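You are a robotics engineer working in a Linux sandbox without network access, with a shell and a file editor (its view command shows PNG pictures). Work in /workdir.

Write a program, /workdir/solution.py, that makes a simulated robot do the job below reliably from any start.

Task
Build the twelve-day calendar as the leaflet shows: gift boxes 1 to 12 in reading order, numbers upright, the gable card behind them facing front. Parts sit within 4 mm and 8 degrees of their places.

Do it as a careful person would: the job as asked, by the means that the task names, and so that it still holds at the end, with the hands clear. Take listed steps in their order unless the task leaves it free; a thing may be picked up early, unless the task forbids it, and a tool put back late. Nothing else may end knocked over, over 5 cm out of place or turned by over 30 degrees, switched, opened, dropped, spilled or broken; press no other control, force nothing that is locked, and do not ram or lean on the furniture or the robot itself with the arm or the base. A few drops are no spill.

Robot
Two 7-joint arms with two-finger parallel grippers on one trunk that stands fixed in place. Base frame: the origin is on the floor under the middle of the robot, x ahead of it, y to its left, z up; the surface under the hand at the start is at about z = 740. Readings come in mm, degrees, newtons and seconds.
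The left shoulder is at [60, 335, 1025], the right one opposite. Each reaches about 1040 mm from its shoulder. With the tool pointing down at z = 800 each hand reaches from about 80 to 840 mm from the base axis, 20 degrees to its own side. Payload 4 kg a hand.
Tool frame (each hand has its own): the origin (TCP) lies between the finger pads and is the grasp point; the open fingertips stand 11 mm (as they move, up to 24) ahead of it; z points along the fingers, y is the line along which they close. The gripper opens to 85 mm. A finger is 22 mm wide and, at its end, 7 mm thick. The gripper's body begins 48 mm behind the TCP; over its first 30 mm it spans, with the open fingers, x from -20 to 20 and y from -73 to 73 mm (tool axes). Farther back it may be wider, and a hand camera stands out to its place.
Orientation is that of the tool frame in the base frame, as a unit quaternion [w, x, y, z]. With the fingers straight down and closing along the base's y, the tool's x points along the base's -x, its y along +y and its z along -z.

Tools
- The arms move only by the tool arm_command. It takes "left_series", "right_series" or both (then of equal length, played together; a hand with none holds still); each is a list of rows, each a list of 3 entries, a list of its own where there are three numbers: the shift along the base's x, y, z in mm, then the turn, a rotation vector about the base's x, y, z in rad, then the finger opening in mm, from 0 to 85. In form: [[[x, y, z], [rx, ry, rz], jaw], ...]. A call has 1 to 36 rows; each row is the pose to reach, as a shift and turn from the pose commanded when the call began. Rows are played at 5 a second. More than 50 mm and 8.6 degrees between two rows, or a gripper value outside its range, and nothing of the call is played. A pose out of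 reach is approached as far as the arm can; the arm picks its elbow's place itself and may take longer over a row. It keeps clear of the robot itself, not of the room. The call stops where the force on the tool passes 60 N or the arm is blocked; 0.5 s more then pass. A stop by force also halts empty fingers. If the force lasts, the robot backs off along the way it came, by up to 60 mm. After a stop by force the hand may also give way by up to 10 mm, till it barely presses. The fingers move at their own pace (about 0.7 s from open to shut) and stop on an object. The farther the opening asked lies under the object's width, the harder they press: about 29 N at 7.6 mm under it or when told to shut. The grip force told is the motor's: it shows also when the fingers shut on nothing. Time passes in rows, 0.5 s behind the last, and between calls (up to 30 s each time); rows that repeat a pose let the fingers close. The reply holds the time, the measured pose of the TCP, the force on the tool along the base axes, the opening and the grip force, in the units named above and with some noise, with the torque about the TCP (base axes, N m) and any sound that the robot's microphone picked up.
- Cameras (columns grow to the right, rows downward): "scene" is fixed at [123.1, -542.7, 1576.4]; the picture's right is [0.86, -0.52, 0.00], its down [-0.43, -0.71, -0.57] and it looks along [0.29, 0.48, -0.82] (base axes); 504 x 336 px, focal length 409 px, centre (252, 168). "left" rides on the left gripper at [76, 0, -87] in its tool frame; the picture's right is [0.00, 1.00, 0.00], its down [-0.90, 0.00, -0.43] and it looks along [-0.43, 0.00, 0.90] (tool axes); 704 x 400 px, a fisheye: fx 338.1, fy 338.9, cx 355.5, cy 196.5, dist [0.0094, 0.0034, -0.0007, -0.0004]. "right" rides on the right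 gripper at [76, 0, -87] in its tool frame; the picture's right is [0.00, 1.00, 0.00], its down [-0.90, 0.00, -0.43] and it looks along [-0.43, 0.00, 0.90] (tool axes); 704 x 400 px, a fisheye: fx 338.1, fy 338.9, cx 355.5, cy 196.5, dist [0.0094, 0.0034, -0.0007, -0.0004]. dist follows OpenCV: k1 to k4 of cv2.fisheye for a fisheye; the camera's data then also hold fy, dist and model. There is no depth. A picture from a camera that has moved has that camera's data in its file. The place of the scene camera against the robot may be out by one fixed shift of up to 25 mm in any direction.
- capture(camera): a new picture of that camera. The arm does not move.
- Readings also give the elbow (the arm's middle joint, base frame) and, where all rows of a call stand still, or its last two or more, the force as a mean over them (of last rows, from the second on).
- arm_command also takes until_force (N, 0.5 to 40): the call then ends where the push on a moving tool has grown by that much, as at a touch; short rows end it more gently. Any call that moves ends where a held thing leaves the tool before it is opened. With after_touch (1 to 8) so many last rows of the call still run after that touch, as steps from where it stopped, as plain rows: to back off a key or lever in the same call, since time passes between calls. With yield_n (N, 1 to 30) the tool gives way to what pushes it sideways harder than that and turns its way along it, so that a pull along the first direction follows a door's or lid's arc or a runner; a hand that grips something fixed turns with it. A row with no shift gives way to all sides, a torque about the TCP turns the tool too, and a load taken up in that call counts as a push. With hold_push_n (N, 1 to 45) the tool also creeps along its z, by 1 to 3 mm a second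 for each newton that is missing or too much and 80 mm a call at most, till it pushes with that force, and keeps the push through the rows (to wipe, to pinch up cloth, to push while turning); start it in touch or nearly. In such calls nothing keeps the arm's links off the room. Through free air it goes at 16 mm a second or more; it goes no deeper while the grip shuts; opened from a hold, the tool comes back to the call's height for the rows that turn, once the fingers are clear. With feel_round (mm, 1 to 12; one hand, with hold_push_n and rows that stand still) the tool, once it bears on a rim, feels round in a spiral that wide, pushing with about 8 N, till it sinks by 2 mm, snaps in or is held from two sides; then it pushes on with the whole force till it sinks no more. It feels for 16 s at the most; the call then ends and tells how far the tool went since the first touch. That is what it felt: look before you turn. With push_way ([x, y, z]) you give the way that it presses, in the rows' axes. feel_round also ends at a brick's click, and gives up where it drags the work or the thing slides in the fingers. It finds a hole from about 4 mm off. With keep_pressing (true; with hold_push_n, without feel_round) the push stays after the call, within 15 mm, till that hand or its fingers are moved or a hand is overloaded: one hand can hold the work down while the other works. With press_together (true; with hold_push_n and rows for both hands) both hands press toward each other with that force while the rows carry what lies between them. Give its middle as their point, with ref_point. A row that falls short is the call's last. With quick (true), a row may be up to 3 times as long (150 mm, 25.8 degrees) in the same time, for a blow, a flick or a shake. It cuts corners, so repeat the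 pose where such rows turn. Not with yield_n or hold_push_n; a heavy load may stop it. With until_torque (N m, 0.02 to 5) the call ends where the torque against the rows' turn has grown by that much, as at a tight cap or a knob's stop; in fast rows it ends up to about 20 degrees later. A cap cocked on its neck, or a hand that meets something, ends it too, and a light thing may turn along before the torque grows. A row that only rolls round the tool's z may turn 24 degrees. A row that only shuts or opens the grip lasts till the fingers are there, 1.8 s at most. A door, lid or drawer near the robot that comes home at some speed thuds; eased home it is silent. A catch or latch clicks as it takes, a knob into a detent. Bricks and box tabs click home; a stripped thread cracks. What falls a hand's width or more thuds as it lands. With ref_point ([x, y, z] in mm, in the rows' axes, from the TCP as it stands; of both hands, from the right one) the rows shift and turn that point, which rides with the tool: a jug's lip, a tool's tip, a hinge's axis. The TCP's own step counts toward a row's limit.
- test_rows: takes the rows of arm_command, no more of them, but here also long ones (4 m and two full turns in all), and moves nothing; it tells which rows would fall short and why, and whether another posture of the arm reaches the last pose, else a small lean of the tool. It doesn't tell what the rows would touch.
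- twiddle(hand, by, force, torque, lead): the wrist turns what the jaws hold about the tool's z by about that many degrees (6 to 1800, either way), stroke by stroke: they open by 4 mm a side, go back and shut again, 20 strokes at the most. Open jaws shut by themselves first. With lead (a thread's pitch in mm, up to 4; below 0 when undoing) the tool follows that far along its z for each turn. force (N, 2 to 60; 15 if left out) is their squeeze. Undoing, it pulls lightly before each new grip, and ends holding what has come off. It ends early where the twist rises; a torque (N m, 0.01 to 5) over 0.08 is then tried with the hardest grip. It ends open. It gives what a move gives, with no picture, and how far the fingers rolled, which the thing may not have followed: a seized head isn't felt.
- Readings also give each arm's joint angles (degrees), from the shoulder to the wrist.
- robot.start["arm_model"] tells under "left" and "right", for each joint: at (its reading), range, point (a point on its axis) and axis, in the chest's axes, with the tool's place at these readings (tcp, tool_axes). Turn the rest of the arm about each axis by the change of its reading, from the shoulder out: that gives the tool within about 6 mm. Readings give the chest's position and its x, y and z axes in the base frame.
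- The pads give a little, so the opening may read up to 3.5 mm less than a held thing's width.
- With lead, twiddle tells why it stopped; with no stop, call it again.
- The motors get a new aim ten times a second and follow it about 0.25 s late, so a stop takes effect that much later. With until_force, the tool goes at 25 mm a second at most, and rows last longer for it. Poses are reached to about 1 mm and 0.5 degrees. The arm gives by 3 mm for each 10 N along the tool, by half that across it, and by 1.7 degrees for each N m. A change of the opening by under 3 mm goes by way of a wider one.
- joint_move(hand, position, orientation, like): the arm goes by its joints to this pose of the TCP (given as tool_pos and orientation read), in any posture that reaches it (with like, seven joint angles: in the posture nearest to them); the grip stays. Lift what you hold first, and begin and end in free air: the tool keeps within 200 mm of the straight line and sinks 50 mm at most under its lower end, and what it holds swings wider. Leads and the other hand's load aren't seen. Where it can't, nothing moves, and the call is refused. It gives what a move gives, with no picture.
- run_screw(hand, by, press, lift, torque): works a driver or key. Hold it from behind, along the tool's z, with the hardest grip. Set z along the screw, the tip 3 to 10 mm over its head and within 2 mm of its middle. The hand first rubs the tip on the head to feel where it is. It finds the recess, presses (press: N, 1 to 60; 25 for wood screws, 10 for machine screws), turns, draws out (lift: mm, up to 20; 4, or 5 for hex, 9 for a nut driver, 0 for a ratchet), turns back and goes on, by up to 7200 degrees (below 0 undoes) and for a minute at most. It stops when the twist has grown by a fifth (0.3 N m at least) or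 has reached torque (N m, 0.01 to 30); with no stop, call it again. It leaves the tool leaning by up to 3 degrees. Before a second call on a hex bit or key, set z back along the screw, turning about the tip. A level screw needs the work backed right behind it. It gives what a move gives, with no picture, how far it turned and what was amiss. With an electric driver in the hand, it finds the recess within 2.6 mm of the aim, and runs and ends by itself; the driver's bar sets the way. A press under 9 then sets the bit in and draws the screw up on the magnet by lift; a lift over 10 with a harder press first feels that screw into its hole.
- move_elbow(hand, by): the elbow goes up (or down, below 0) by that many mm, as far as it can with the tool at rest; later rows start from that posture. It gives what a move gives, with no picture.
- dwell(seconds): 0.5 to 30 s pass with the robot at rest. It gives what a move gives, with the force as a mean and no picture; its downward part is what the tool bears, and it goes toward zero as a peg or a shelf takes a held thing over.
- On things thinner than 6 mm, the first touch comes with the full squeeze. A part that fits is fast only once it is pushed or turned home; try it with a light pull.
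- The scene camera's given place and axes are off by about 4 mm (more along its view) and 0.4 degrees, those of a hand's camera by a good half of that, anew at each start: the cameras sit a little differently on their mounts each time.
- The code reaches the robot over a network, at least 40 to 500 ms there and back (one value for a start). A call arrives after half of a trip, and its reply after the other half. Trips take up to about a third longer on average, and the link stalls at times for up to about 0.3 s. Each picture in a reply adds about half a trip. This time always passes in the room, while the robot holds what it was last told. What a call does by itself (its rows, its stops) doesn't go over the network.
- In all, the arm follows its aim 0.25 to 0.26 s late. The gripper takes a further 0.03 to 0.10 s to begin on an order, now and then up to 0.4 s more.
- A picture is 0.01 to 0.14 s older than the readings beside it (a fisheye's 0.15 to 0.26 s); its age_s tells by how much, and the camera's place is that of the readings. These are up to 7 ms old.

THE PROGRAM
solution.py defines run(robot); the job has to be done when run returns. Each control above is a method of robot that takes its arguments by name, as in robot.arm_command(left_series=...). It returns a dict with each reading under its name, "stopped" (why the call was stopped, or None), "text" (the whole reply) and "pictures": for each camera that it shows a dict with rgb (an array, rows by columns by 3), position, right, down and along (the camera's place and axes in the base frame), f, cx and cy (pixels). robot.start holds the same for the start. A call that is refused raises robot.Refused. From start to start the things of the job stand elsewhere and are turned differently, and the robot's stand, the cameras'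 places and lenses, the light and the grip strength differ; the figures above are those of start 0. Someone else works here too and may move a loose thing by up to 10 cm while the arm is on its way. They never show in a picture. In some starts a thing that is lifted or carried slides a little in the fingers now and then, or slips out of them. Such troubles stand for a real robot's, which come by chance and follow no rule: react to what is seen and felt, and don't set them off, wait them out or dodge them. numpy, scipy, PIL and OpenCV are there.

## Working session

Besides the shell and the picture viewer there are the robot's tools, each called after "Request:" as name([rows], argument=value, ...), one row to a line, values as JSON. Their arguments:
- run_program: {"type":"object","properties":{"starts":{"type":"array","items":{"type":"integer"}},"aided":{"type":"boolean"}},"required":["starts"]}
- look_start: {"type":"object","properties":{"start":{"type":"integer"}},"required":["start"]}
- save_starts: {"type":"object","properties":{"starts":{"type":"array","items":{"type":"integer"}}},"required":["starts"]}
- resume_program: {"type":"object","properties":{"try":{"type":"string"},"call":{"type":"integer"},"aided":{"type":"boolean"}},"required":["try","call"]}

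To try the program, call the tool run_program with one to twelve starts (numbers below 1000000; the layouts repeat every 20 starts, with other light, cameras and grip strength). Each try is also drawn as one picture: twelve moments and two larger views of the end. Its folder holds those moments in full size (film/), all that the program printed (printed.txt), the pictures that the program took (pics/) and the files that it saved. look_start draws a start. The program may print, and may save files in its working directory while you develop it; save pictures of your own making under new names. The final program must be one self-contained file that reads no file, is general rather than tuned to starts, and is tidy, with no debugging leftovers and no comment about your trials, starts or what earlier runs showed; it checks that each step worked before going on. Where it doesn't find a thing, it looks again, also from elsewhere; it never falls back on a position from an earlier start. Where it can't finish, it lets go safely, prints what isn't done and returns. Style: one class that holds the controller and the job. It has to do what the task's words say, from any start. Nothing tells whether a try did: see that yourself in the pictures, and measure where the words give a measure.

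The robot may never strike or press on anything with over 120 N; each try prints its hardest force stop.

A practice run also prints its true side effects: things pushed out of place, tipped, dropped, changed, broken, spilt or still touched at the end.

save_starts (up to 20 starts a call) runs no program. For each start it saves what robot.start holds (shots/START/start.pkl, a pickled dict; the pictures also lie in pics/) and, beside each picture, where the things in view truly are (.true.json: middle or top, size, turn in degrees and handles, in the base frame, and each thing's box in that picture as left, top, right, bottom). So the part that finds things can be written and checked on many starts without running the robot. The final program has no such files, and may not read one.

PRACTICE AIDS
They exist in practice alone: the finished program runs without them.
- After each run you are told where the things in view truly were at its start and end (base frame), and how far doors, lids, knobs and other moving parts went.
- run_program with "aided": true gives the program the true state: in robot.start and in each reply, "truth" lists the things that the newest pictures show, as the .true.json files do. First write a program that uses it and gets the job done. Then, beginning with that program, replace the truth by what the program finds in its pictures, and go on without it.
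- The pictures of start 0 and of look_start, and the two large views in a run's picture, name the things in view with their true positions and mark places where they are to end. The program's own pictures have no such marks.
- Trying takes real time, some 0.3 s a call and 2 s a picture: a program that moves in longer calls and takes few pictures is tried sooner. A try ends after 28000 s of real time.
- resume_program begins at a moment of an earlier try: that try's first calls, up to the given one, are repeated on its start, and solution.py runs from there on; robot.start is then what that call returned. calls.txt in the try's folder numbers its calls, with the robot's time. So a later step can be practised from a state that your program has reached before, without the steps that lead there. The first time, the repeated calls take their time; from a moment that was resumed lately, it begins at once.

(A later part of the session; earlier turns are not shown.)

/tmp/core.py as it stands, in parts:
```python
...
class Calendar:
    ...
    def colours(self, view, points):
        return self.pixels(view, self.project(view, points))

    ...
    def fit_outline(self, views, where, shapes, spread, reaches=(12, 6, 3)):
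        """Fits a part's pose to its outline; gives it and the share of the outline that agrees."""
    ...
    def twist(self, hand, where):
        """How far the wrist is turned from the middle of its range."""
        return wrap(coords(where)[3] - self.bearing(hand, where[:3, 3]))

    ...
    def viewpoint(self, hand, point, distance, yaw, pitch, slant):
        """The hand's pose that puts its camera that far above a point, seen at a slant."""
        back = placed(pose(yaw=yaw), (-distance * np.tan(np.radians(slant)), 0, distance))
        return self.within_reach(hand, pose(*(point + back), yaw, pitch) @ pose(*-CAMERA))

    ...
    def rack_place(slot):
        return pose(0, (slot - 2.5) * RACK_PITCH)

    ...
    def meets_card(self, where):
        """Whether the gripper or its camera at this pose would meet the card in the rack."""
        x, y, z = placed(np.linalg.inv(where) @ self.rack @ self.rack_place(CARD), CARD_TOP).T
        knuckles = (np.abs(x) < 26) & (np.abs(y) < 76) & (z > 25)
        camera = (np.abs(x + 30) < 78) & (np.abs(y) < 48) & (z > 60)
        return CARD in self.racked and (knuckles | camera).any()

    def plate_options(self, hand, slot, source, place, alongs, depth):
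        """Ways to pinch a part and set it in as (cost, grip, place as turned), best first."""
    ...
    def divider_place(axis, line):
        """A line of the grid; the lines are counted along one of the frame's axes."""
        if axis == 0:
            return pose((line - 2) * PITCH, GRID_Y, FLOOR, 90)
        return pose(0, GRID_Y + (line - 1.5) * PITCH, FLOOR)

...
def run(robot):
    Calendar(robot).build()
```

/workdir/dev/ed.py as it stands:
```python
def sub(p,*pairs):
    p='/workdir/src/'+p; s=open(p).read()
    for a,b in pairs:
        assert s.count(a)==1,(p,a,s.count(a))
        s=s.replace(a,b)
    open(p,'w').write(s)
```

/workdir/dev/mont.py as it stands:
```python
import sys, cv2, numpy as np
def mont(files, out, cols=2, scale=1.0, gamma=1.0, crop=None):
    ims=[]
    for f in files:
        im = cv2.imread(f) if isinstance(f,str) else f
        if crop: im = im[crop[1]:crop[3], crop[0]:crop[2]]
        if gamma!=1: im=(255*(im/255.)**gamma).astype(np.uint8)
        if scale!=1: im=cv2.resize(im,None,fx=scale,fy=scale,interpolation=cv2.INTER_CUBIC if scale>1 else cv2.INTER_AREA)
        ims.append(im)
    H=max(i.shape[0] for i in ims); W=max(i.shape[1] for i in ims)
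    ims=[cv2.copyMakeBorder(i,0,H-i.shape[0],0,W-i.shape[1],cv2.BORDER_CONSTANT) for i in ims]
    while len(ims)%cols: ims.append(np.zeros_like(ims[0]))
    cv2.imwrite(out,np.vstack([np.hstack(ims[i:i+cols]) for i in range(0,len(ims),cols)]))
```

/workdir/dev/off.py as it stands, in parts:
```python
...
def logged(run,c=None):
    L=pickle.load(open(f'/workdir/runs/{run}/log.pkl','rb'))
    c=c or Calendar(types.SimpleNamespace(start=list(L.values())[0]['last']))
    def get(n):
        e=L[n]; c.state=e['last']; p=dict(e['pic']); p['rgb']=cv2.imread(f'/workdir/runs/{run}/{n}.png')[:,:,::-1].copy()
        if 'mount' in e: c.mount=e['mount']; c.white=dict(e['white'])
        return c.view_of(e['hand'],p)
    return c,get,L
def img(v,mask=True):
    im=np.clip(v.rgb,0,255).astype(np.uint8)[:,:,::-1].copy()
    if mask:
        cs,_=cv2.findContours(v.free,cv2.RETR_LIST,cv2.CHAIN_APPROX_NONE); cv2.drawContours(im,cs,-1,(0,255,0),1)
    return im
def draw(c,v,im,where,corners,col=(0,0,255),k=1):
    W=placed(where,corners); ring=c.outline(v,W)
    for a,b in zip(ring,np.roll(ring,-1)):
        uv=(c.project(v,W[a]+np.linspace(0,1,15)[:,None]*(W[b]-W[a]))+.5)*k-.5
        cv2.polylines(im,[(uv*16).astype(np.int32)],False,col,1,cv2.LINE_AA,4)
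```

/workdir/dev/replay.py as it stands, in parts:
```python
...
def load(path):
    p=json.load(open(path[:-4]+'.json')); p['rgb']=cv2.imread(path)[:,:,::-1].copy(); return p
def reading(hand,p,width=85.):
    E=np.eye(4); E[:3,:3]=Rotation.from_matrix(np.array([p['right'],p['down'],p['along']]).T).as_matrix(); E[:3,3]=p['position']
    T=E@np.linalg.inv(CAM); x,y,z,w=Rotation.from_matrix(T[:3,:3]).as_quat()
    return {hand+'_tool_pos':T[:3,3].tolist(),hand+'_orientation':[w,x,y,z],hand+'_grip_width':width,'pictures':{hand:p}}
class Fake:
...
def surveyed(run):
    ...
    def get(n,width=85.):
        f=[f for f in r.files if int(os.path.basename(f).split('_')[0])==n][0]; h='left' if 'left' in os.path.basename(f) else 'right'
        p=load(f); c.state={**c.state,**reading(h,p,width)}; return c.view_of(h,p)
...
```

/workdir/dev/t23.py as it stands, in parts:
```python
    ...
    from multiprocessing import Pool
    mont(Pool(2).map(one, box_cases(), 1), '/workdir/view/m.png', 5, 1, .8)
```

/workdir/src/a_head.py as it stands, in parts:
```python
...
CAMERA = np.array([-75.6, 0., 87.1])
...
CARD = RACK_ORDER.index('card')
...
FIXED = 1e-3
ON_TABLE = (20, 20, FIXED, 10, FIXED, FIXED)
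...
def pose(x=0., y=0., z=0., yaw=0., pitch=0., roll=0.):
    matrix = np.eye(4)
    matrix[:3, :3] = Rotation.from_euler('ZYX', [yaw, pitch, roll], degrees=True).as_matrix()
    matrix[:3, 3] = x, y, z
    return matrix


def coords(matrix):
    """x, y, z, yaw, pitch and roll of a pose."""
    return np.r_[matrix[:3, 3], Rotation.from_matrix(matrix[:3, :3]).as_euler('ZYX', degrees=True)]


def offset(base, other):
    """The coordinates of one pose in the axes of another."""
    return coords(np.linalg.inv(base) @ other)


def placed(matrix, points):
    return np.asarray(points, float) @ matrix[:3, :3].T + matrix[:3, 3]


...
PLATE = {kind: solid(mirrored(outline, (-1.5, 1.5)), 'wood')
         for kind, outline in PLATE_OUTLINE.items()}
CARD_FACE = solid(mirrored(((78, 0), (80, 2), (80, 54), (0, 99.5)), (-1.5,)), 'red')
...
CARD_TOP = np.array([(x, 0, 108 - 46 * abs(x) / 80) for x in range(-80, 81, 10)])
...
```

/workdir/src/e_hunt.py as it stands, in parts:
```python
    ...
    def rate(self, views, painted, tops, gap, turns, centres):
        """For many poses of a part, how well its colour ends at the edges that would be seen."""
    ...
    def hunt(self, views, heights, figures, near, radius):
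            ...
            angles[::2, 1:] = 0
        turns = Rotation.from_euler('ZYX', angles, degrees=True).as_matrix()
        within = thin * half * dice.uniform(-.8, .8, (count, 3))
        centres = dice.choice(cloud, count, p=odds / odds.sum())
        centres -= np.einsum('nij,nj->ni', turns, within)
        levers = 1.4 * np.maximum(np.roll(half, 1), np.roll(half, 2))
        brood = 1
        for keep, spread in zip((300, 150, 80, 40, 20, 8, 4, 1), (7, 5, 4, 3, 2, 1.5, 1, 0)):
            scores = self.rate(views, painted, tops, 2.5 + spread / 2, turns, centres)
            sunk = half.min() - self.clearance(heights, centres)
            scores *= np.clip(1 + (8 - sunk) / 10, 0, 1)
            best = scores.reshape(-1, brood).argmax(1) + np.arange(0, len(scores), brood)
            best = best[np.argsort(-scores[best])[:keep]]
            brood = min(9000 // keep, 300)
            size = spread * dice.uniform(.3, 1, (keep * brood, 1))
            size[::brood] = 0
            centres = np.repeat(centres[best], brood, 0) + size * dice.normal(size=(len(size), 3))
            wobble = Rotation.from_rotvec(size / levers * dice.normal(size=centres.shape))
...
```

```bash
cd /workdir/dev; python3 - <<'E'
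from ed import sub
sub('e_hunt.py',
('''            scores = self.rate(views, painted, tops, 2.5 + spread / 2, turns, centres)
''','''            batches = np.array_split(np.arange(len(turns)), len(turns) // 1000)
            scores = np.hstack([self.rate(views, painted, tops, 2.5 + spread / 2, turns[batch],
                                          centres[batch]) for batch in batches])
'''))
E
python3 t30.py; cd ..; for s in 80 81 83 84 85 86 92 94; do echo == $s; sed -n '/FORCED DROP/,$p' runs/045_start$s/out.txt | grep -E "FORCED|hunt 4 45|take |hand_over|level_plate r|level_plate l|spiral|put_down|!!|measure_racked" | sed 's/^#\([0-9]*\) [0-9]*s */\1 /' | cut -c1-140; done
```

```text
after survey MB 206
box [ 675.37  235.09  786.37 -100.35    2.4    16.23] 0.21971670746876934 MB 206 s 2
card [668.5  250.57 815.68 -92.04  11.72  -0.1 ] 0.7697279541578069 MB 215 s 8
card [644.22 194.34 793.05 -92.78  13.36  22.32] 0.4899154328594599 MB 475 s 43
== 80
322 FORCED DROP s5 row 1 of 8
326 fit_outline measure_racked [1.4 1.4 0.0 -2.0 0.0 0.0] 0.26
352 hunt 4 45 [597.5 120.8 810.1 -89.2 8.0 0.5] 0.71 TRUE gable card err [-1.5 -1.2 1.1] tilt 7 yaw -89.00
359 take recover_plate right [597.2 113.9 859.6 -89.2 8.0 0.5] 3 20 True 3.20
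360 FORCED DROP s5 row 0 of 6
367 fit_outline measure_racked [-3.5 1.6 0.0 -2.9 0.0 0.0] 0.29
393 hunt 4 45 [596.5 122.2 809.7 -90.1 6.6 0.8] 0.71 TRUE gable card err [-0.5 0.2 0.7] tilt 7 yaw -89.00
400 take recover_plate right [595.7 116.4 859.4 -90.1 6.6 0.8] 3 20 True 3.40
404 spiral (36.00 22.00 2) [-1.1 -0.3 22.5 0.2 0.1 0.0] F [-0.2 0.2 1.0] 100T [-4.0 -1.9 -7.0] 
== 81
382 FORCED DROP s5 row 4 of 8
386 fit_outline measure_racked [0.0 0.0 0.0 0.0 0.0 0.0] 0.00
407 hunt 4 45 [665.5 249.5 783.9 -89.2 -26.1 89.9] 0.83 TRUE gable card err [0.5 -0.5 -0.1] tilt 90 yaw -89.00
411 grasp take left [-0.3 0.5 1.2 0.1 -0.0 -0.1] 74.08 72.90 [1.0 0.5 4.1] True
412 take recover_plate left [681.6 314.4 762.1 90.7 11.1 0.1] 74.08 83.08 True 72.90
419 grasp hand_over right [0.6 0.6 -0.4 0.2 0.1 -0.0] 3 3.40 [0.3 -0.5 0.4] True
423 hand_over True right
424 FORCED DROP s5 row 8 of 20
431 fit_outline measure_racked [0.0 0.0 0.0 0.0 0.0 0.0] 0.00
452 hunt 4 45 [622.0 65.4 800.5 -44.0 0.3 -89.4] 0.92 TRUE gable card err [-0.0 0.4 1.5] tilt 90 yaw -44.00
458 grasp take right [0.5 -2.1 4.2 -0.1 -0.0 -0.7] 74.08 73.00 [0.2 0.7 4.7] True
459 take recover_plate right [660.5 4.6 808.7 136.0 0.0 0.0] 74.08 83.08 True 73.00
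466 grasp hand_over left [0.1 0.5 -0.1 0.1 0.1 0.2] 3 3.30 [-0.1 0.9 0.3] True
470 hand_over True left
473 spiral (36.00 22.00 2) [0.0 -0.3 21.6 -0.1 0.1 0.2] F [-0.2 0.8 -0.5] 100T [2.2 7.0 -1.0] 
== 83
375 FORCED DROP s5 row 21 of 23
379 fit_outline measure_racked [0.0 0.0 0.0 0.0 0.0 0.0] 0.00
403 hunt 4 45 [512.2 -23.2 798.9 104.6 0.5 91.1] 0.87 TRUE gable card err [-0.8 0.8 -0.1] tilt 90 yaw 105.00
407 grasp take right [0.6 -0.7 -0.0 0.1 0.1 0.1] 74.08 72.10 [-0.9 0.2 0.3] True
408 take recover_plate right [478.2 40.2 808.7 104.6 0.0 0.0] 74.08 83.08 True 72.10
415 grasp hand_over left [-2.6 -0.6 -0.3 0.1 0.0 -0.0] 3 3.20 [0.8 -1.5 1.3] True
419 hand_over True left
422 spiral (36.00 22.00 2) [-0.5 -0.9 21.3 0.1 -0.0 -0.0] F [0.1 1.3 0.1] 100T [6.6 -2.5 0.0] 
== 84
322 FORCED DROP s5 row 2 of 15
326 fit_outline measure_racked [7.7 15.7 0.0 -16.6 0.0 0.0] 0.39
347 hunt 4 45 [655.4 196.4 752.5 -106.6 -0.0 -101.5] 0.92 TRUE gable card err [-0.6 0.4 0.5] tilt 101 yaw -106.00
351 grasp take left [0.9 2.2 6.3 -0.1 -0.2 0.7] 74.08 62.00 [2.4 -0.4 5.2] False
353 take recover_plate left [621.3 133.5 765.0 -106.6 -0.0 -11.5] 74.08 83.08 False 83.00
356 fit_outline measure_racked [10.4 15.4 0.0 -18.9 0.0 0.0] 0.46
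377 hunt 4 45 [653.9 198.5 753.0 -108.2 -0.6 -100.4] 0.92 TRUE gable card err [-1.1 0.5 1.0] tilt 101 yaw -109.00
381 grasp take left [1.8 0.3 3.0 0.2 0.2 0.4] 74.08 72.80 [1.2 -1.5 2.7] True
382 take recover_plate left [617.8 136.8 765.8 -108.2 -0.6 -10.4] 74.08 83.08 True 72.80
389 grasp hand_over right [-0.3 -0.5 -0.0 0.1 0.1 0.0] 3 3.30 [1.5 -0.9 -0.5] True
393 hand_over True right
394 FORCED DROP s5 row 4 of 9
401 fit_outline measure_racked [0.0 0.0 0.0 -0.0 0.0 0.0] 0.00
425 hunt 4 45 [487.6 -89.2 776.5 173.3 5.9 -121.4] 0.89 TRUE gable card err [-0.4 -0.2 1.5] tilt 121 yaw 173.00
431 grasp take left [-1.0 0.1 3.5 0.2 0.1 -0.1] 74.08 72.80 [-1.6 -0.5 4.6] True
432 take recover_plate left [417.9 -71.2 786.0 173.3 5.9 -31.4] 74.08 83.08 True 72.80
439 grasp hand_over right [0.6 0.8 -2.4 -0.0 -0.0 -0.2] 3 3.40 [0.5 -0.1 -0.1] True
443 hand_over True right
446 spiral (36.00 22.00 2) [-0.3 -0.8 20.4 0.2 0.1 -0.0] F [0.5 -0.5 0.4] 100T [-0.5 1.9 -1.0] 
== 85
346 FORCED DROP s5 row 2 of 8
350 fit_outline measure_racked [0.7 0.4 0.0 0.9 0.0 0.0] 0.21
376 hunt 4 45 [658.3 156.4 832.3 -89.6 -5.5 1.0] 0.76 TRUE gable card err [-0.7 1.4 1.3] tilt 5 yaw -89.00
381 take recover_plate left [657.4 165.3 881.3 90.2 15.5 -1.0] 3 20 True 3.30
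382 FORCED DROP s5 row 4 of 6
386 fit_outline measure_racked [0.0 0.0 0.0 -0.0 0.0 0.0] 0.00
410 hunt 4 45 [653.9 -1.4 823.6 -88.4 11.6 2.7] 0.63 TRUE gable card err [-1.1 0.6 1.6] tilt 13 yaw -88.00
415 take recover_plate right [651.8 -11.5 872.6 -88.4 11.6 2.7] 3 20 True 3.40
418 spiral (36.00 22.00 2) [0.0 0.9 22.0 0.3 0.1 -0.1] F [1.2 -1.1 -0.7] 100T [-7.3 -11.8 1.0] 
== 86
322 FORCED DROP s5 row 4 of 8
326 fit_outline measure_racked [2.0 -31.8 0.0 24.4 0.0 0.0] 0.13
347 hunt 4 45 [655.1 205.7 826.9 -91.8 -22.7 -0.0] 0.78 TRUE gable card err [-0.9 -0.3 0.9] tilt 23 yaw -92.00
352 take recover_plate left [655.7 225.0 873.0 88.2 22.7 0.0] 3 20 True 2.80
353 FORCED DROP s5 row 3 of 6
357 fit_outline measure_racked [0.0 -0.0 0.0 0.0 0.0 0.0] 0.00
378 hunt 4 45 [606.9 110.6 798.9 -92.6 -0.0 90.8] 0.77 TRUE gable card err [-0.1 1.6 -0.1] tilt 90 yaw -92.00
384 grasp take right [-0.4 0.5 4.6 -0.1 -0.1 0.1] 74.08 73.70 [-1.0 -1.5 6.0] True
385 take recover_plate right [620.6 39.9 808.7 -92.6 0.0 0.0] 74.08 83.08 True 73.70
392 grasp hand_over left [0.1 -0.1 -0.2 -0.2 -0.2 0.2] 3 0.10 [0.5 0.3 -0.4] False
396 put_down
401 hand_over False right
406 fit_outline measure_racked [0.0 -0.0 0.0 0.0 0.0 0.0] 0.00
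427 hunt 4 45 [421.0 62.2 770.1 -166.3 19.5 93.4] 0.73 TRUE gable card err [0.0 0.2 0.1] tilt 95 yaw -166.00
433 grasp take right [0.4 1.4 3.2 -0.1 0.0 0.6] 74.08 71.20 [-1.3 -3.1 9.4] True
434 take recover_plate right [359.8 30.4 756.8 -167.2 4.5 3.2] 74.08 83.08 True 71.20
441 grasp hand_over left [-1.1 -0.9 -0.4 -0.1 0.0 -0.2] 3 3.20 [0.4 1.3 0.2] True
445 hand_over True left
448 spiral (36.00 22.00 2) [-0.6 0.2 22.6 0.2 -0.1 -0.0] F [-0.1 -0.6 0.6] 100T [-1.1 2.0 0.0] 
== 92
322 FORCED DROP s5 row 0 of 8
326 fit_outline measure_racked [-0.0 4.8 0.0 0.0 0.0 0.0] 0.06
347 hunt 4 45 [619.8 326.6 772.0 -91.1 -0.3 87.3] 0.81 TRUE gable card err [0.8 0.6 1.0] tilt 90 yaw -91.00
351 grasp take left [0.7 -0.2 -0.0 0.1 0.2 -0.2] 74.08 72.70 [-0.5 0.0 0.9] True
352 take recover_plate left [638.1 396.2 782.7 88.9 0.0 -0.0] 74.08 83.08 True 72.70
359 grasp hand_over right [0.0 1.1 0.0 0.5 0.1 0.2] 3 3.10 [-0.3 -1.2 -0.8] True
363 hand_over True right
364 FORCED DROP s5 row 10 of 20
371 fit_outline measure_racked [0.0 0.0 0.0 -0.0 0.0 0.0] 0.00
392 hunt 4 45 [631.6 66.9 800.8 -46.7 0.5 -89.7] 0.89 TRUE gable card err [0.6 0.9 1.8] tilt 90 yaw -47.00
398 grasp take right [0.4 0.1 4.2 -0.0 -0.3 0.2] 74.08 73.50 [0.6 -0.9 5.8] True
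399 take recover_plate right [667.3 4.3 808.7 133.3 0.0 0.0] 74.08 83.08 True 73.50
406 grasp hand_over left [-0.7 0.6 -1.0 0.1 0.2 -0.2] 3 3.10 [0.6 1.6 -0.4] True
410 hand_over True left
413 spiral (36.00 22.00 2) [-0.4 -0.1 21.5 0.1 0.2 -0.2] F [0.6 -1.1 -0.3] 100T [-6.0 0.9 0.0] 
== 94
322 FORCED DROP s5 row 6 of 8
326 fit_outline measure_racked [0.0 0.0 0.0 0.0 0.0 0.0] 0.00
347 hunt 4 45 [626.8 43.2 832.8 -101.1 2.9 -10.5] 0.76 TRUE gable card err [0.8 2.2 1.8] tilt 12 yaw -101.00
354 take recover_plate right [634.5 35.0 881.3 -103.0 12.8 -10.8] 3 20 True 3.20
355 FORCED DROP s5 row 0 of 3
362 fit_outline measure_racked [0.0 0.0 0.0 0.0 0.0 0.0] 0.00
383 hunt 4 45 [624.9 37.6 832.6 -101.3 3.5 -9.9] 0.73 TRUE gable card err [-0.1 1.6 2.6] tilt 11 yaw -101.00
390 take recover_plate right [631.9 29.0 881.2 -103.1 13.3 -10.2] 3 20 True 3.10
394 spiral (36.00 22.00 2) [0.0 0.2 22.6 -0.1 0.0 0.1] F [0.1 0.5 0.4] 100T [2.0 0.4 2.0] 
```

```bash
cd /workdir; sed -n '/FORCED DROP/,$p' runs/045_start82/out.txt | grep -E "FORCED|hunt 4 45|take |hand_over|level_plate r|level_plate l|spiral|put_down|!!|measure_racked|lower" | sed 's/^#\([0-9]*\) [0-9]*s */\1 /' | cut -c1-150
```

```text
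360 FORCED DROP s5 row 2 of 8
364 fit_outline measure_racked [17.9 2.0 0.0 -2.5 0.0 0.0] 0.29
385 hunt 4 45 [752.8 265.5 770.1 -89.8 10.1 -81.9] 0.92 TRUE gable card err [-0.2 0.5 2.1] tilt 84 yaw -90.00
389 grasp take left [0.5 0.4 5.2 0.2 -0.1 -0.2] 74.08 62.10 [-0.9 -0.7 5.8] False
391 take recover_plate left [734.5 333.2 789.0 -89.8 10.1 8.1] 74.08 83.08 False 83.60
394 fit_outline measure_racked [9.6 19.3 0.0 -22.9 0.0 0.0] 0.44
415 hunt 4 45 [745.6 253.1 762.4 -109.1 7.7 -95.0] 0.91 TRUE gable card err [-1.4 0.1 2.4] tilt 95 yaw -109.00
419 grasp take left [0.2 -0.9 4.1 0.2 0.2 -0.2] 74.08 62.30 [-1.2 1.4 2.7] False
421 take recover_plate left [752.7 322.6 782.4 -109.1 7.7 -5.0] 74.08 83.08 False 83.20
424 fit_outline measure_racked [2.6 26.6 0.0 -24.9 0.0 0.0] 0.54
445 hunt 4 45 [745.9 252.3 760.1 -112.3 6.0 -99.7] 0.91 TRUE gable card err [-1.1 0.3 2.1] tilt 100 yaw -112.00
449 grasp take left [-2.0 3.0 8.1 0.3 -0.1 1.3] 74.08 62.70 [2.7 -2.4 7.9] False
451 take recover_plate left [704.1 190.3 764.1 -114.9 20.8 -10.3] 74.08 83.08 False 83.70
454 fit_outline measure_racked [16.1 17.4 0.0 -21.5 0.0 0.0] 0.48
475 hunt 4 45 [748.4 254.2 761.3 -108.1 7.0 -95.9] 0.92 TRUE gable card err [-0.6 0.2 1.3] tilt 96 yaw -108.00
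479 grasp take left [-0.5 -0.1 4.4 -0.2 -0.3 -0.4] 74.08 73.00 [-1.8 -0.8 8.2] True
480 take recover_plate left [753.6 321.7 780.1 -109.7 21.9 -6.3] 74.08 83.08 True 72.70
487 grasp hand_over right [-1.1 1.4 1.0 -0.5 0.1 -0.1] 3 3.40 [-0.8 -1.4 -0.2] True
491 hand_over True right
492 FORCED DROP s5 row 7 of 21
499 fit_outline measure_racked [0.0 -0.0 0.0 -0.0 0.0 0.0] 0.00
522 hunt 4 45 [522.0 -42.4 755.5 -166.1 3.9 -51.9] 0.57 TRUE gable card err [11.0 -10.4 -26.5] tilt 90 yaw -158.00
526 grasp take right [0.4 -0.9 2.3 0.4 0.1 -0.5] 3 15.40 [-2.8 -3.1 5.1] False
528 take recover_plate right [521.3 -81.9 784.8 177.6 15.9 -54.7] 3 20 False 20.00
528 put_down
533 fit_outline measure_racked [0.0 -0.0 0.0 -0.0 0.0 0.0] 0.00
557 hunt 4 45 [509.7 -27.8 781.6 -153.9 22.3 -89.1] 0.78 TRUE gable card err [0.7 0.2 0.6] tilt 90 yaw -156.00
563 grasp take left [-0.1 -0.7 1.2 -0.0 0.1 0.1] 74.08 71.60 [-0.6 -0.1 1.1] True
564 take recover_plate left [557.2 14.6 816.5 -153.9 22.3 0.9] 74.08 83.08 True 71.60
571 grasp hand_over right [0.3 -1.1 1.0 -0.0 -0.1 -0.3] 3 3.00 [0.2 1.3 0.6] True
575 hand_over True right
578 spiral (36.00 22.00 2) [0.5 0.4 22.9 0.2 -0.1 0.1] F [0.7 -0.5 -0.3] 100T [1.0 1.0 -3.0] 
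579 lower put_plate (-5 10) -0.71
583 lower press (-7 9) -3.36
```

```bash
cd /workdir/dev; cat > t31.py <<'E'
from replay import *
from multiprocessing import Pool
def one(run):
    try: c,get=surveyed(run)
    except Exception as e: return run,repr(e)[:60]
    exp=c.rack@c.rack_place(CARD)
    eye=placed(c.viewpoint('left',placed(exp,(0,-75,0)),270,coords(c.rack)[3]-90,15,0),CAMERA); out=[]
    for f in sorted(glob.glob(f'/workdir/runs/{run}/pics/*_left.json')):
        n=int(os.path.basename(f).split('_')[0])
        if n>200 and np.linalg.norm(np.array(json.load(open(f))['position'])-eye)<14:
            out.append(round(float(c.fit_outline([get(n)],exp,[CARD_FACE],ON_TABLE)[1]),2))
    return run[-3:],out
runs=[os.path.basename(r) for r in sorted(glob.glob('/workdir/runs/04[34]_*')+glob.glob('/workdir/runs/023_*')+glob.glob('/workdir/runs/029_*'))]
print(Pool(2).map(one,runs,1))
E
time python3 t31.py; cd ..; grep -h -B0 -A1 "set_plate 5" runs/045*/out.txt | grep measure_racked | awk '{print $NF}' | tr '\n' ' '
```

```text
[('112', [0.88]), ('113', [0.74]), ('114', [0.87]), ('115', [0.86]), ('023_start116', "AssertionError(('/workdir/runs/023_start116/pics/040_left.pn"), ('117', [0.9]), ('023_start118', "AssertionError(('/workdir/runs/023_start118/pics/038_left.pn"), ('119', [0.91]), ('120', [0.89]), ('023_start121', "AssertionError(('/workdir/runs/023_start121/pics/036_left.pn"), ('023_start122', "AssertionError(('/workdir/runs/023_start122/pics/037_left.pn"), ('123', [0.85]), ('124', [0.9]), ('125', [0.89]), ('126', [0.88]), ('127', [0.89]), ('128', [0.88]), ('129', [0.82]), ('130', [0.37]), ('131', [0.91]), ('132', [0.88]), ('133', [0.9]), ('134', [0.91]), ('135', [0.9]), ('136', [0.88]), ('137', [0.89]), ('138', [0.89]), ('139', [0.9]), ('140', [0.89]), ('141',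 [0.9]), ('142', [0.88]), ('143', [0.42]), ('144', [0.89]), ('145', [0.89]), ('146', [0.89]), ('147', [0.89]), ('148', [0.86]), ('149', [0.28, 0.31, 0.28]), ('150', [0.47]), ('151', [0.87]), ('152', [0.89, 0.33, 0.31, 0.0]), ('153', [0.88]), ('044_start154', "AssertionError(('/workdir/runs/044_start154/pics/041_right.p"), ('155', [0.89])]
0.88 0.87 0.89 0.89 0.90 0.86 0.89 0.89 0.88 0.88 0.89 
real	1m13.553s
user	2m21.394s
sys	0m2.334s
```

```bash
cd /workdir/dev; cat > t32.py <<'E'
from replay import *
ims=[]
for run in ('029_start130','043_start143','044_start149','044_start150'):
    c,get=surveyed(run)
    exp=c.rack@c.rack_place(CARD)
    eye=placed(c.viewpoint('left',placed(exp,(0,-75,0)),270,coords(c.rack)[3]-90,15,0),CAMERA)
    for f in sorted(glob.glob(f'/workdir/runs/{run}/pics/*_left.json')):
        n=int(os.path.basename(f).split('_')[0])
        if n>200 and np.linalg.norm(np.array(json.load(open(f))['position'])-eye)<14:
            v=get(n); w,s=c.fit_outline([v],exp,[CARD_FACE],ON_TABLE); print(run,n,offset(exp,w),s)
            im=img(v,False); draw(c,v,im,w,CARD_FACE.corners,(255,255,0)); cv2.putText(im,f'{run} {n}',(10,30),0,.8,(0,255,255),2); ims.append(im)
mont(ims,'/workdir/view/m.png',3,.9)
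E
python3 t32.py
```

```text
029_start130 380 [ 1.18 -1.22  0.   -0.06  0.    0.  ] 0.37142857142857144
043_start143 380 [ 2.2  -1.07  0.    1.82  0.    0.  ] 0.41964285714285715
044_start149 378 [ 2.66 -2.17  0.   -0.88  0.    0.  ] 0.2818181818181818
044_start149 386 [-3.11 -3.07  0.    1.25  0.    0.  ] 0.3114754098360656
044_start149 394 [ 3.95 -3.19  0.   -1.22  0.    0.  ] 0.2786885245901639
044_start150 377 [-0.44  1.3   0.    0.12  0.    0.  ] 0.46808510638297873
```

View /workdir/view/m.png

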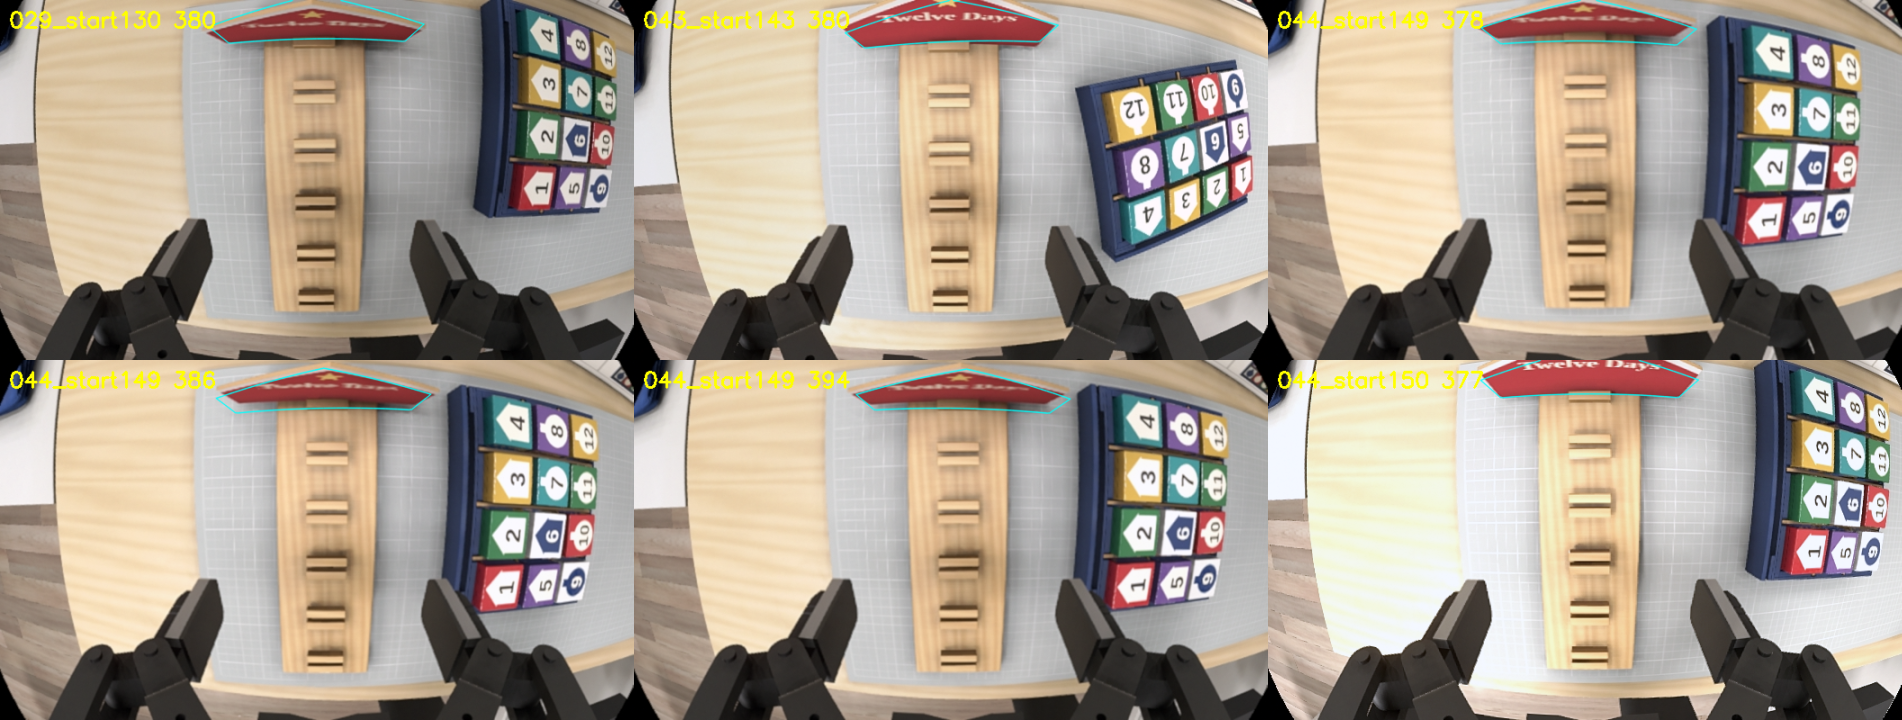

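```bash
cd /workdir/dev; cat > t33.py <<'E'
from replay import *
ims=[]
for run in ('029_start130','043_start143','044_start149','044_start150','044_start151','044_start148'):
    c,get=surveyed(run)
    exp=c.rack@c.rack_place(CARD)
    vp=c.viewpoint('left',placed(exp,(0,-75,0)),270,coords(c.rack)[3]-90,15,0); eye=placed(vp,CAMERA)
    fs=sorted(glob.glob(f'/workdir/runs/{run}/pics/*_left.json'))
    for f in fs:
        n=int(os.path.basename(f).split('_')[0])
        if n>200 and np.linalg.norm(np.array(json.load(open(f))['position'])-eye)<14:
            v=get(n); w,s=c.fit_outline([v],exp,[CARD_FACE],ON_TABLE); print(run,n,'want',coords(vp),'got',coords(v.tool),'eye in card',offset(exp,v.eye)[:3],round(s,2),'frame',coords(c.frame)[[0,1,3]],'card',coords(exp)[[0,1,3]])
            im=img(v,False); draw(c,v,im,w,CARD_FACE.corners,(255,255,0)); cv2.putText(im,f'{run} {n}',(10,390),0,.8,(0,255,255),2); ims.append(im); break
mont(ims,'/workdir/view/m.png',3,.9)
E
python3 t33.py
```

```text
029_start130 380 want [ 472.26  179.96  924.3  -177.79   15.      0.  ] got [ 471.78  181.77  922.38 -178.22   14.8     0.16] eye in card [  2.98 -77.07 269.77] 0.37 frame [549.38 -68.46  -0.02] card [597.65 184.8  -87.79]
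043_start143 380 want [544.22 189.79 924.3  177.14  15.     0.  ] got [542.46 188.58 922.76 176.89  14.82   0.05] eye in card [  3.43 -73.96 272.64] 0.42 frame [561.18 -52.48 102.42] card [669.54 183.52 -92.86]
044_start149 378 want [ 521.51  260.25  924.3  -178.14   15.      0.  ] got [ 522.77  257.52  923.08 -178.51   14.79    0.04] eye in card [  2.35 -74.73 270.1 ] 0.28 frame [565.09  58.87   1.73] card [646.93 264.32 -88.14]
044_start150 377 want [ 473.21  180.61  924.3  -177.43   15.      0.  ] got [ 472.36  180.08  920.64 -177.41   14.73   -0.25] eye in card [  0.   -76.8  266.65] 0.47 frame [550.01 -69.01   0.38] card [598.56 186.24 -87.43]
044_start151 363 want [ 426.12  202.35  924.3  -179.14   15.      0.  ] got [ 423.75  200.54  923.64 -179.01   14.73    0.31] eye in card [  1.97 -77.06 267.98] 0.87 frame [486.8  -55.31 -85.03] card [551.59 204.23 -89.14]
044_start148 371 want [ 576.51  275.83  924.3  -178.79   15.      0.  ] got [ 573.98  276.91  923.53 -178.54   15.08    0.2 ] eye in card [ -1.98 -78.74 275.16] 0.86 frame [622.54  22.06 -88.83] card [701.96 278.47 -88.79]
```

View /workdir/view/m.png

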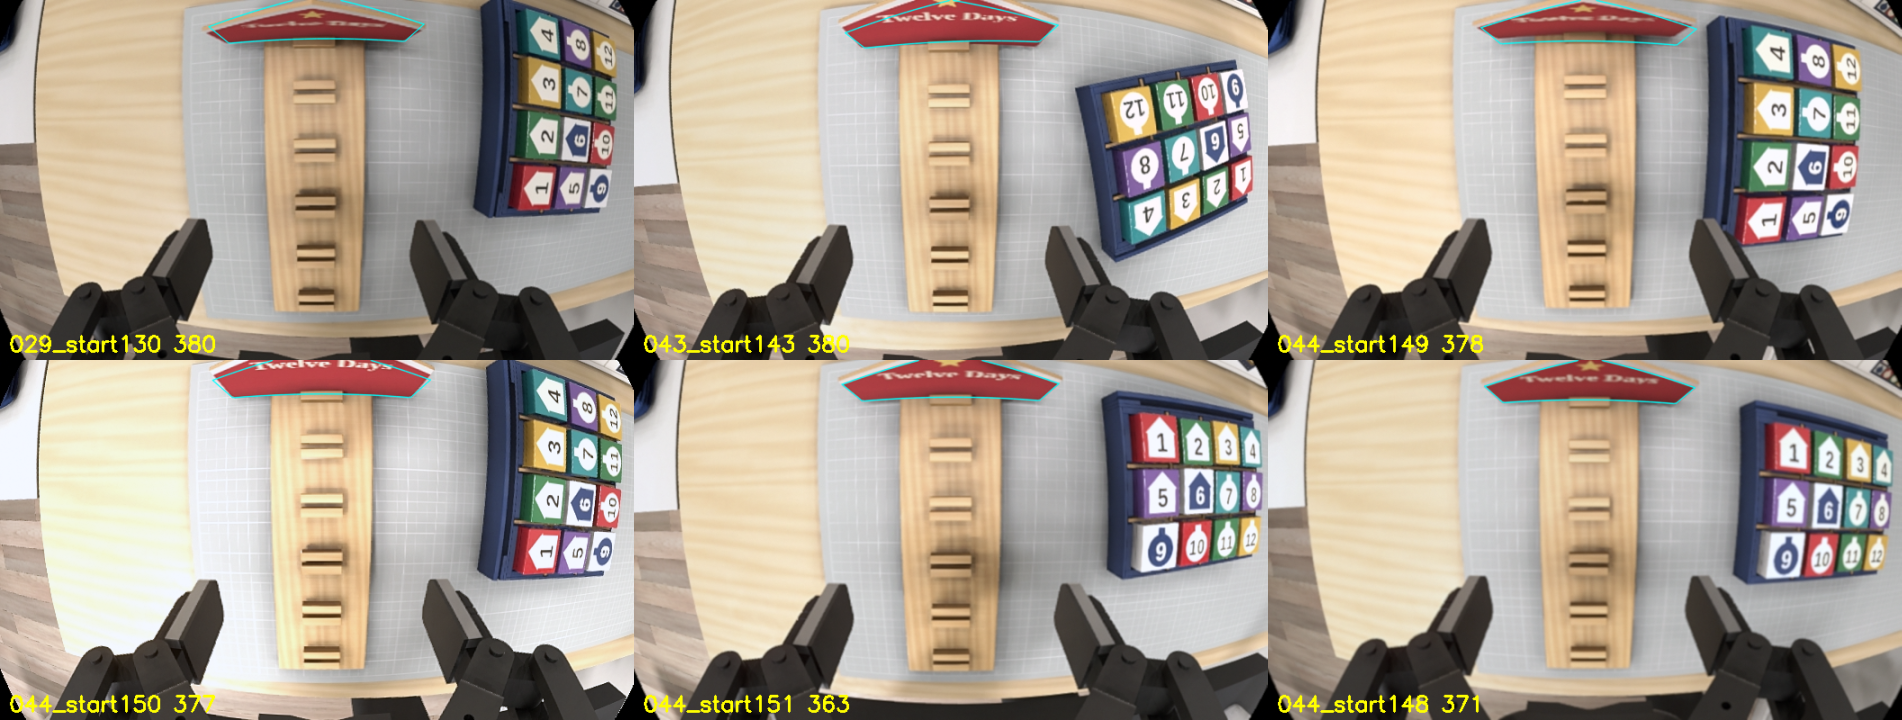

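```bash
cd /workdir/dev; cat > t34.py <<'E'
from replay import *
from multiprocessing import Pool
def one(run):
    c,get=surveyed(run); exp=c.rack@c.rack_place(CARD); out=[]
    for f in sorted(glob.glob(f'/workdir/runs/{run}/pics/*t.json')):
        n=int(os.path.basename(f).split('_')[0]); eye=placed(np.linalg.inv(exp),json.load(open(f))['position'])
        if n==0 or n>396 or abs(eye[1])<25: continue
        v=get(n,62.)
        if c.colours(v,placed(exp,CARD_TOP))[1].mean()<.3: continue
        shape=CARD_FACE if eye[1]<0 else PLATE['card']
        w,s=max((c.fit_outline([v],exp@pose(roll=r),[shape],(2,2,FIXED,1,FIXED,2),(6,3)) for r in (-6,-3,0,3,6)),key=lambda x:x[1])
        if s>.55: out.append('%d%s:%.0f'%(n,f[-8] if 0 else 'L' if 'left' in f else 'R',offset(exp,w)[5]))
    return run[-3:]+' '+' '.join(out)
for l in Pool(2).map(one,('029_start130','043_start143','044_start149','044_start150','044_start151'),1): print(l)
E
time python3 t34.py; cd ..; python3 - <<'E'
import pickle,glob
for r in sorted(glob.glob('runs/04[25]_*/log.pkl')+glob.glob('runs/02[67]_*/log.pkl')):
    L=pickle.load(open(r,'rb')); last=0; out=[]
    for k,e in L.items():
        t=[t for t in e['truth'] or [] if 'card' in t['name']]
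        if t and 5 in e['racked'] and t[0]['tilt']!=last: last=t[0]['tilt']; out.append((k,last,len(e['racked']),len(e['seated'])))
    if out: print(r,out)
E
```

```text
130 30L:0 53L:-0 380L:5
143 6L:0 30L:0 37L:-0 39L:0 380L:-5
149 6L:0 30L:0 36L:-0 378L:5 386L:5 394L:5
150 30L:1 53L:-0 377L:-5
151 30L:0 37L:-0 363L:0
runs/026_start49/log.pkl [('p100', 4, 4, 0), ('p138', 5, 4, 0)]
runs/042_start43/log.pkl [('p068', 2, 4, 0), ('p098', 5, 3, 0)]
runs/045_start83/log.pkl [('p056', 3, 4, 0), ('p074', 4, 3, 0), ('p092', 5, 2, 0)]
real	0m12.436s
user	0m23.226s
sys	0m0.423s
```

```bash
cd /workdir; grep -n -A14 "set_plate 4" runs/045_start83/out.txt | cut -c1-190; grep -A16 "set_plate 5" runs/045_start83/out.txt | grep -v " L ((" | cut -c1-150 | head -14;  python3 - <<'E'
import pickle,glob
for r in ('045_start83','026_start49','042_start43'):
    L=pickle.load(open(f'runs/{r}/log.pkl','rb'))
    print(r,[(k,[(t['tilt'],t['centre'][0]) for t in e['truth'] or [] if 'card' in t['name']]) for k,e in L.items() if 25<int(k[1:])<110])
E
sed -n 44,58p runs/045_start83/calls.txt | tr '\n' ';'
```

```text
17:#45 102s set_plate 4 [0.0 -30.5 6.0 0.0 0.0 0.0]
18-#48 105s   fit_outline measure_racked [0.2 -0.6 0.0 -0.1 0.0 0.0] 0.58
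19-#56 120s       T held long divider in hand [67.4 -0.1 -12.8] in frame [-0.5 -28.6 73.0] yaw 179.00 tilt 0 frame err [1.0 0.7 -0.7]
20-#56 120s   fit_outline aim_plate [-0.4 0.3 0.0 0.0 0.0 -0.0] 0.57
21-#56 120s   fit_outline track_frame [-0.1 0.2 0.0 0.0 0.0 0.0] 0.79
22-#57 127s   spiral (36.00 22.00 2) [-2.1 -0.9 21.5 0.0 -0.1 -0.0] F [-0.7 1.7 -0.3] 100T [0.3 -3.1 0.0] 
23-#58 130s   lower put_plate (-5 10) -0.15
24-#62 139s   lower press (-7 9) -0.20
25-#63 140s set_plate 2 [-49.0 -6.0 6.0 90.0 0.0 0.0]
26-#66 143s   fit_outline measure_racked [0.2 0.1 0.0 -0.1 0.0 0.0] 0.49
27-#74 158s       T held short divider in hand [0.5 0.1 -24.5] in frame [-49.3 -5.9 72.0] yaw 91.00 tilt 0 frame err [0.4 -1.0 0.4]
28-#74 158s   fit_outline aim_plate [0.2 -1.3 0.0 -0.1 0.0 0.0] 0.88
29-#74 158s   fit_outline track_frame [1.0 0.4 0.0 0.0 0.0 0.0] 0.76
30-#75 166s   spiral (36.00 22.00 2) [-0.5 0.5 20.6 0.0 -0.0 0.1] F [0.8 0.1 -0.9] 100T [1.5 -2.4 0.0] 
31-#76 169s   lower put_plate (-5 10) -0.00
#311 622s set_plate 5 [0.0 77.5 6.0 0.0 0.0 0.0]
#316 632s   fit_outline measure_racked [-1.5 -0.4 0.0 -0.1 0.0 0.0] 0.38
#316 632s search_rack
#320 638s   fit_outline <genexpr> [0.0 -0.0 0.0 -0.0 0.0 0.0] 0.00
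#320 638s   fit_outline <genexpr> [-4.9 -3.6 0.0 0.3 0.0 0.0] 0.41
#320 638s   fit_outline <genexpr> [-0.3 -16.1 0.0 0.1 0.0 0.0] 0.17
#320 638s   fit_outline <genexpr> [0.0 0.0 0.0 -0.0 0.0 0.0] 0.00
#320 638s   fit_outline <genexpr> [0.0 0.0 0.0 -0.0 0.0 0.0] 0.00
#320 638s   fit_outline <genexpr> [0.0 0.0 0.0 -0.0 0.0 0.0] 0.00
#322 642s   fit_outline measure_racked [0.9 -2.4 0.0 0.8 0.0 0.0] 0.25
#322 642s search_rack
045_start83 [('p026', [(0, 669.0)]), ('p028', [(0, 669.0)]), ('p030', [(0, 669.0)]), ('p038', [(0, 669.0)]), ('p048', [(0, 669.0)]), ('p056', [(3, 672.0)]), ('p066', [(3, 672.0)]), ('p074', [(4, 672.0)]), ('p084', [(4, 672.0)]), ('p092', [(5, 672.0)]), ('p102', [(5, 672.0)])]
026_start49 [('p026', [(0, 646.0)]), ('p028', [(0, 646.0)]), ('p030', [(0, 646.0)]), ('p040', [(0, 646.0)]), ('p042', [(0, 646.0)]), ('p044', [(0, 646.0)]), ('p046', [(0, 646.0)]), ('p048', [(0, 646.0)]), ('p052', [(0, 646.0)]), ('p054', [(0, 646.0)]), ('p056', [(0, 646.0)]), ('p058', [(0, 646.0)]), ('p078', [(0, 646.0)]), ('p090', [(0, 646.0)]), ('p100', [(4, 649.0)]), ('p102', [(4, 649.0)]), ('p104', [(4, 649.0)]), ('p106', [(4, 649.0)]), ('p108', [(4, 649.0)])]
042_start43 [('p026', [(0, 669.0)]), ('p028', [(0, 669.0)]), ('p030', [(0, 669.0)]), ('p038', [(0, 668.0)]), ('p043', [(0, 668.0)]), ('p050', [(0, 668.0)]), ('p060', [(0, 668.0)]), ('p068', [(2, 668.0)]), ('p073', [(2, 668.0)]), ('p080', [(2, 668.0)]), ('p090', [(2, 668.0)]), ('p098', [(5, 668.0)]), ('p103', [(5, 668.0)])]
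44 100.6 s arm_command;45 101.5 s arm_command;46 102.6 s arm_command;47 105.0 s arm_command;48 105.3 s capture;49 109.3 s arm_command;50 110.5 s arm_command;51 112.6 s arm_command;52 114.3 s arm_command;53 115.6 s arm_command;54 117.0 s arm_command;55 119.5 s arm_command;56 119.7 s capture;57 127.4 s arm_command;58 130.0 s arm_command;
```

```bash
cd /workdir/dev; cat > t35.py <<'E'
from off import *
for run in sorted(glob.glob('/workdir/runs/045_*'))+['/workdir/runs/026_start49','/workdir/runs/042_start43']:
    r=run.split('/')[-1]; c,get,L=logged(r)
    k=[k for k,e in L.items() if e['racked']=={0,1,2,4,5}][-1]; e=L[k]; get(k)
    for n in ('frame','rack','racked'): setattr(c,n,e[n])
    src=c.rack@c.rack_place(4)
    _,grip,turned=c.plate_options('left',4,src,c.divider_place(1,1),[68],12)[0]
    a=src@grip; b=c.frame@turned@pose(z=50)@grip
    k2=[k for k,e in L.items() if e['racked']=={0,1,2,5}][-1]
    tl=[t['tilt'] for t in L[k2]['truth'] if 'card' in t['name']]
    print(r,'grip',coords(grip)[[0,3,4]],'from',coords(a)[[0,1,2,3]],'to',coords(b)[[0,1,3]],'twists %.0f %.0f'%(c.twist('left',a),c.twist('left',b)),c.meets_card(a),tl)
E
python3 t35.py
```

```text
045_start80 grip [ 68. 180.   0.] from [550.23 127.28 800.    90.81] to [ 490.82 -128.57   90.69] twists -66 -42 True [0]
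045_start81 grip [ 68. 180.   0.] from [666.2  313.77 800.    90.99] to [606.79  57.62  91.08] twists -87 -62 True [0]
045_start82 grip [ 68. 180.   0.] from [654.67 263.9  800.    90.83] to [592.58   7.66  90.9 ] twists -82 -58 True [0]
045_start83 grip [ 63.83 180.    10.  ] from [615.62 123.83 799.64  87.27] to [ 604.5  -108.06  102.35] twists -72 -39 True [3]
045_start84 grip [-68.   0.   0.] from [567.46 348.21 800.   -90.87] to [604.7   19.78 164.09] twists 88 14 True [0]
045_start85 grip [ 68. 180.   0.] from [612.08 175.05 800.    91.03] to [553.23 -81.13  91.23] twists -73 -49 True [0]
045_start86 grip [ 68. 180.   0.] from [614.86 254.49 800.    88.55] to [543.49   1.02  88.44] twists -83 -57 True [0]
045_start87 grip [ 68. 180.   0.] from [604.15 102.53 800.    91.73] to [ 547.96 -153.79   91.69] twists -65 -43 True [0]
045_start88 grip [ 68. 180.   0.] from [651.8  208.82 800.    90.82] to [593.45 -47.46  90.87] twists -77 -53 True [0]
045_start89 grip [-68.   0.   0.] from [592.73 330.35 800.   -87.71] to [ 632.66   29.96 -177.99] twists 93 30 True [0]
045_start92 grip [ 68. 180.   0.] from [621.14 259.61 800.    88.61] to [549.77   5.62  88.6 ] twists -84 -57 True [0]
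045_start94 grip [ 68. 180.   0.] from [574.14 203.42 800.    89.32] to [495.11 -22.68  80.46] twists -76 -60 True [0]
026_start49 grip [-68.   0.   0.] from [593.33 329.93 800.   -87.88] to [ 632.91   29.31 -178.31] twists 93 30 True [5]
042_start43 grip [ 63.83 180.    10.  ] from [614.97 122.31 799.64  87.18] to [ 604.06 -109.12  102.35] twists -72 -38 True [2]
```

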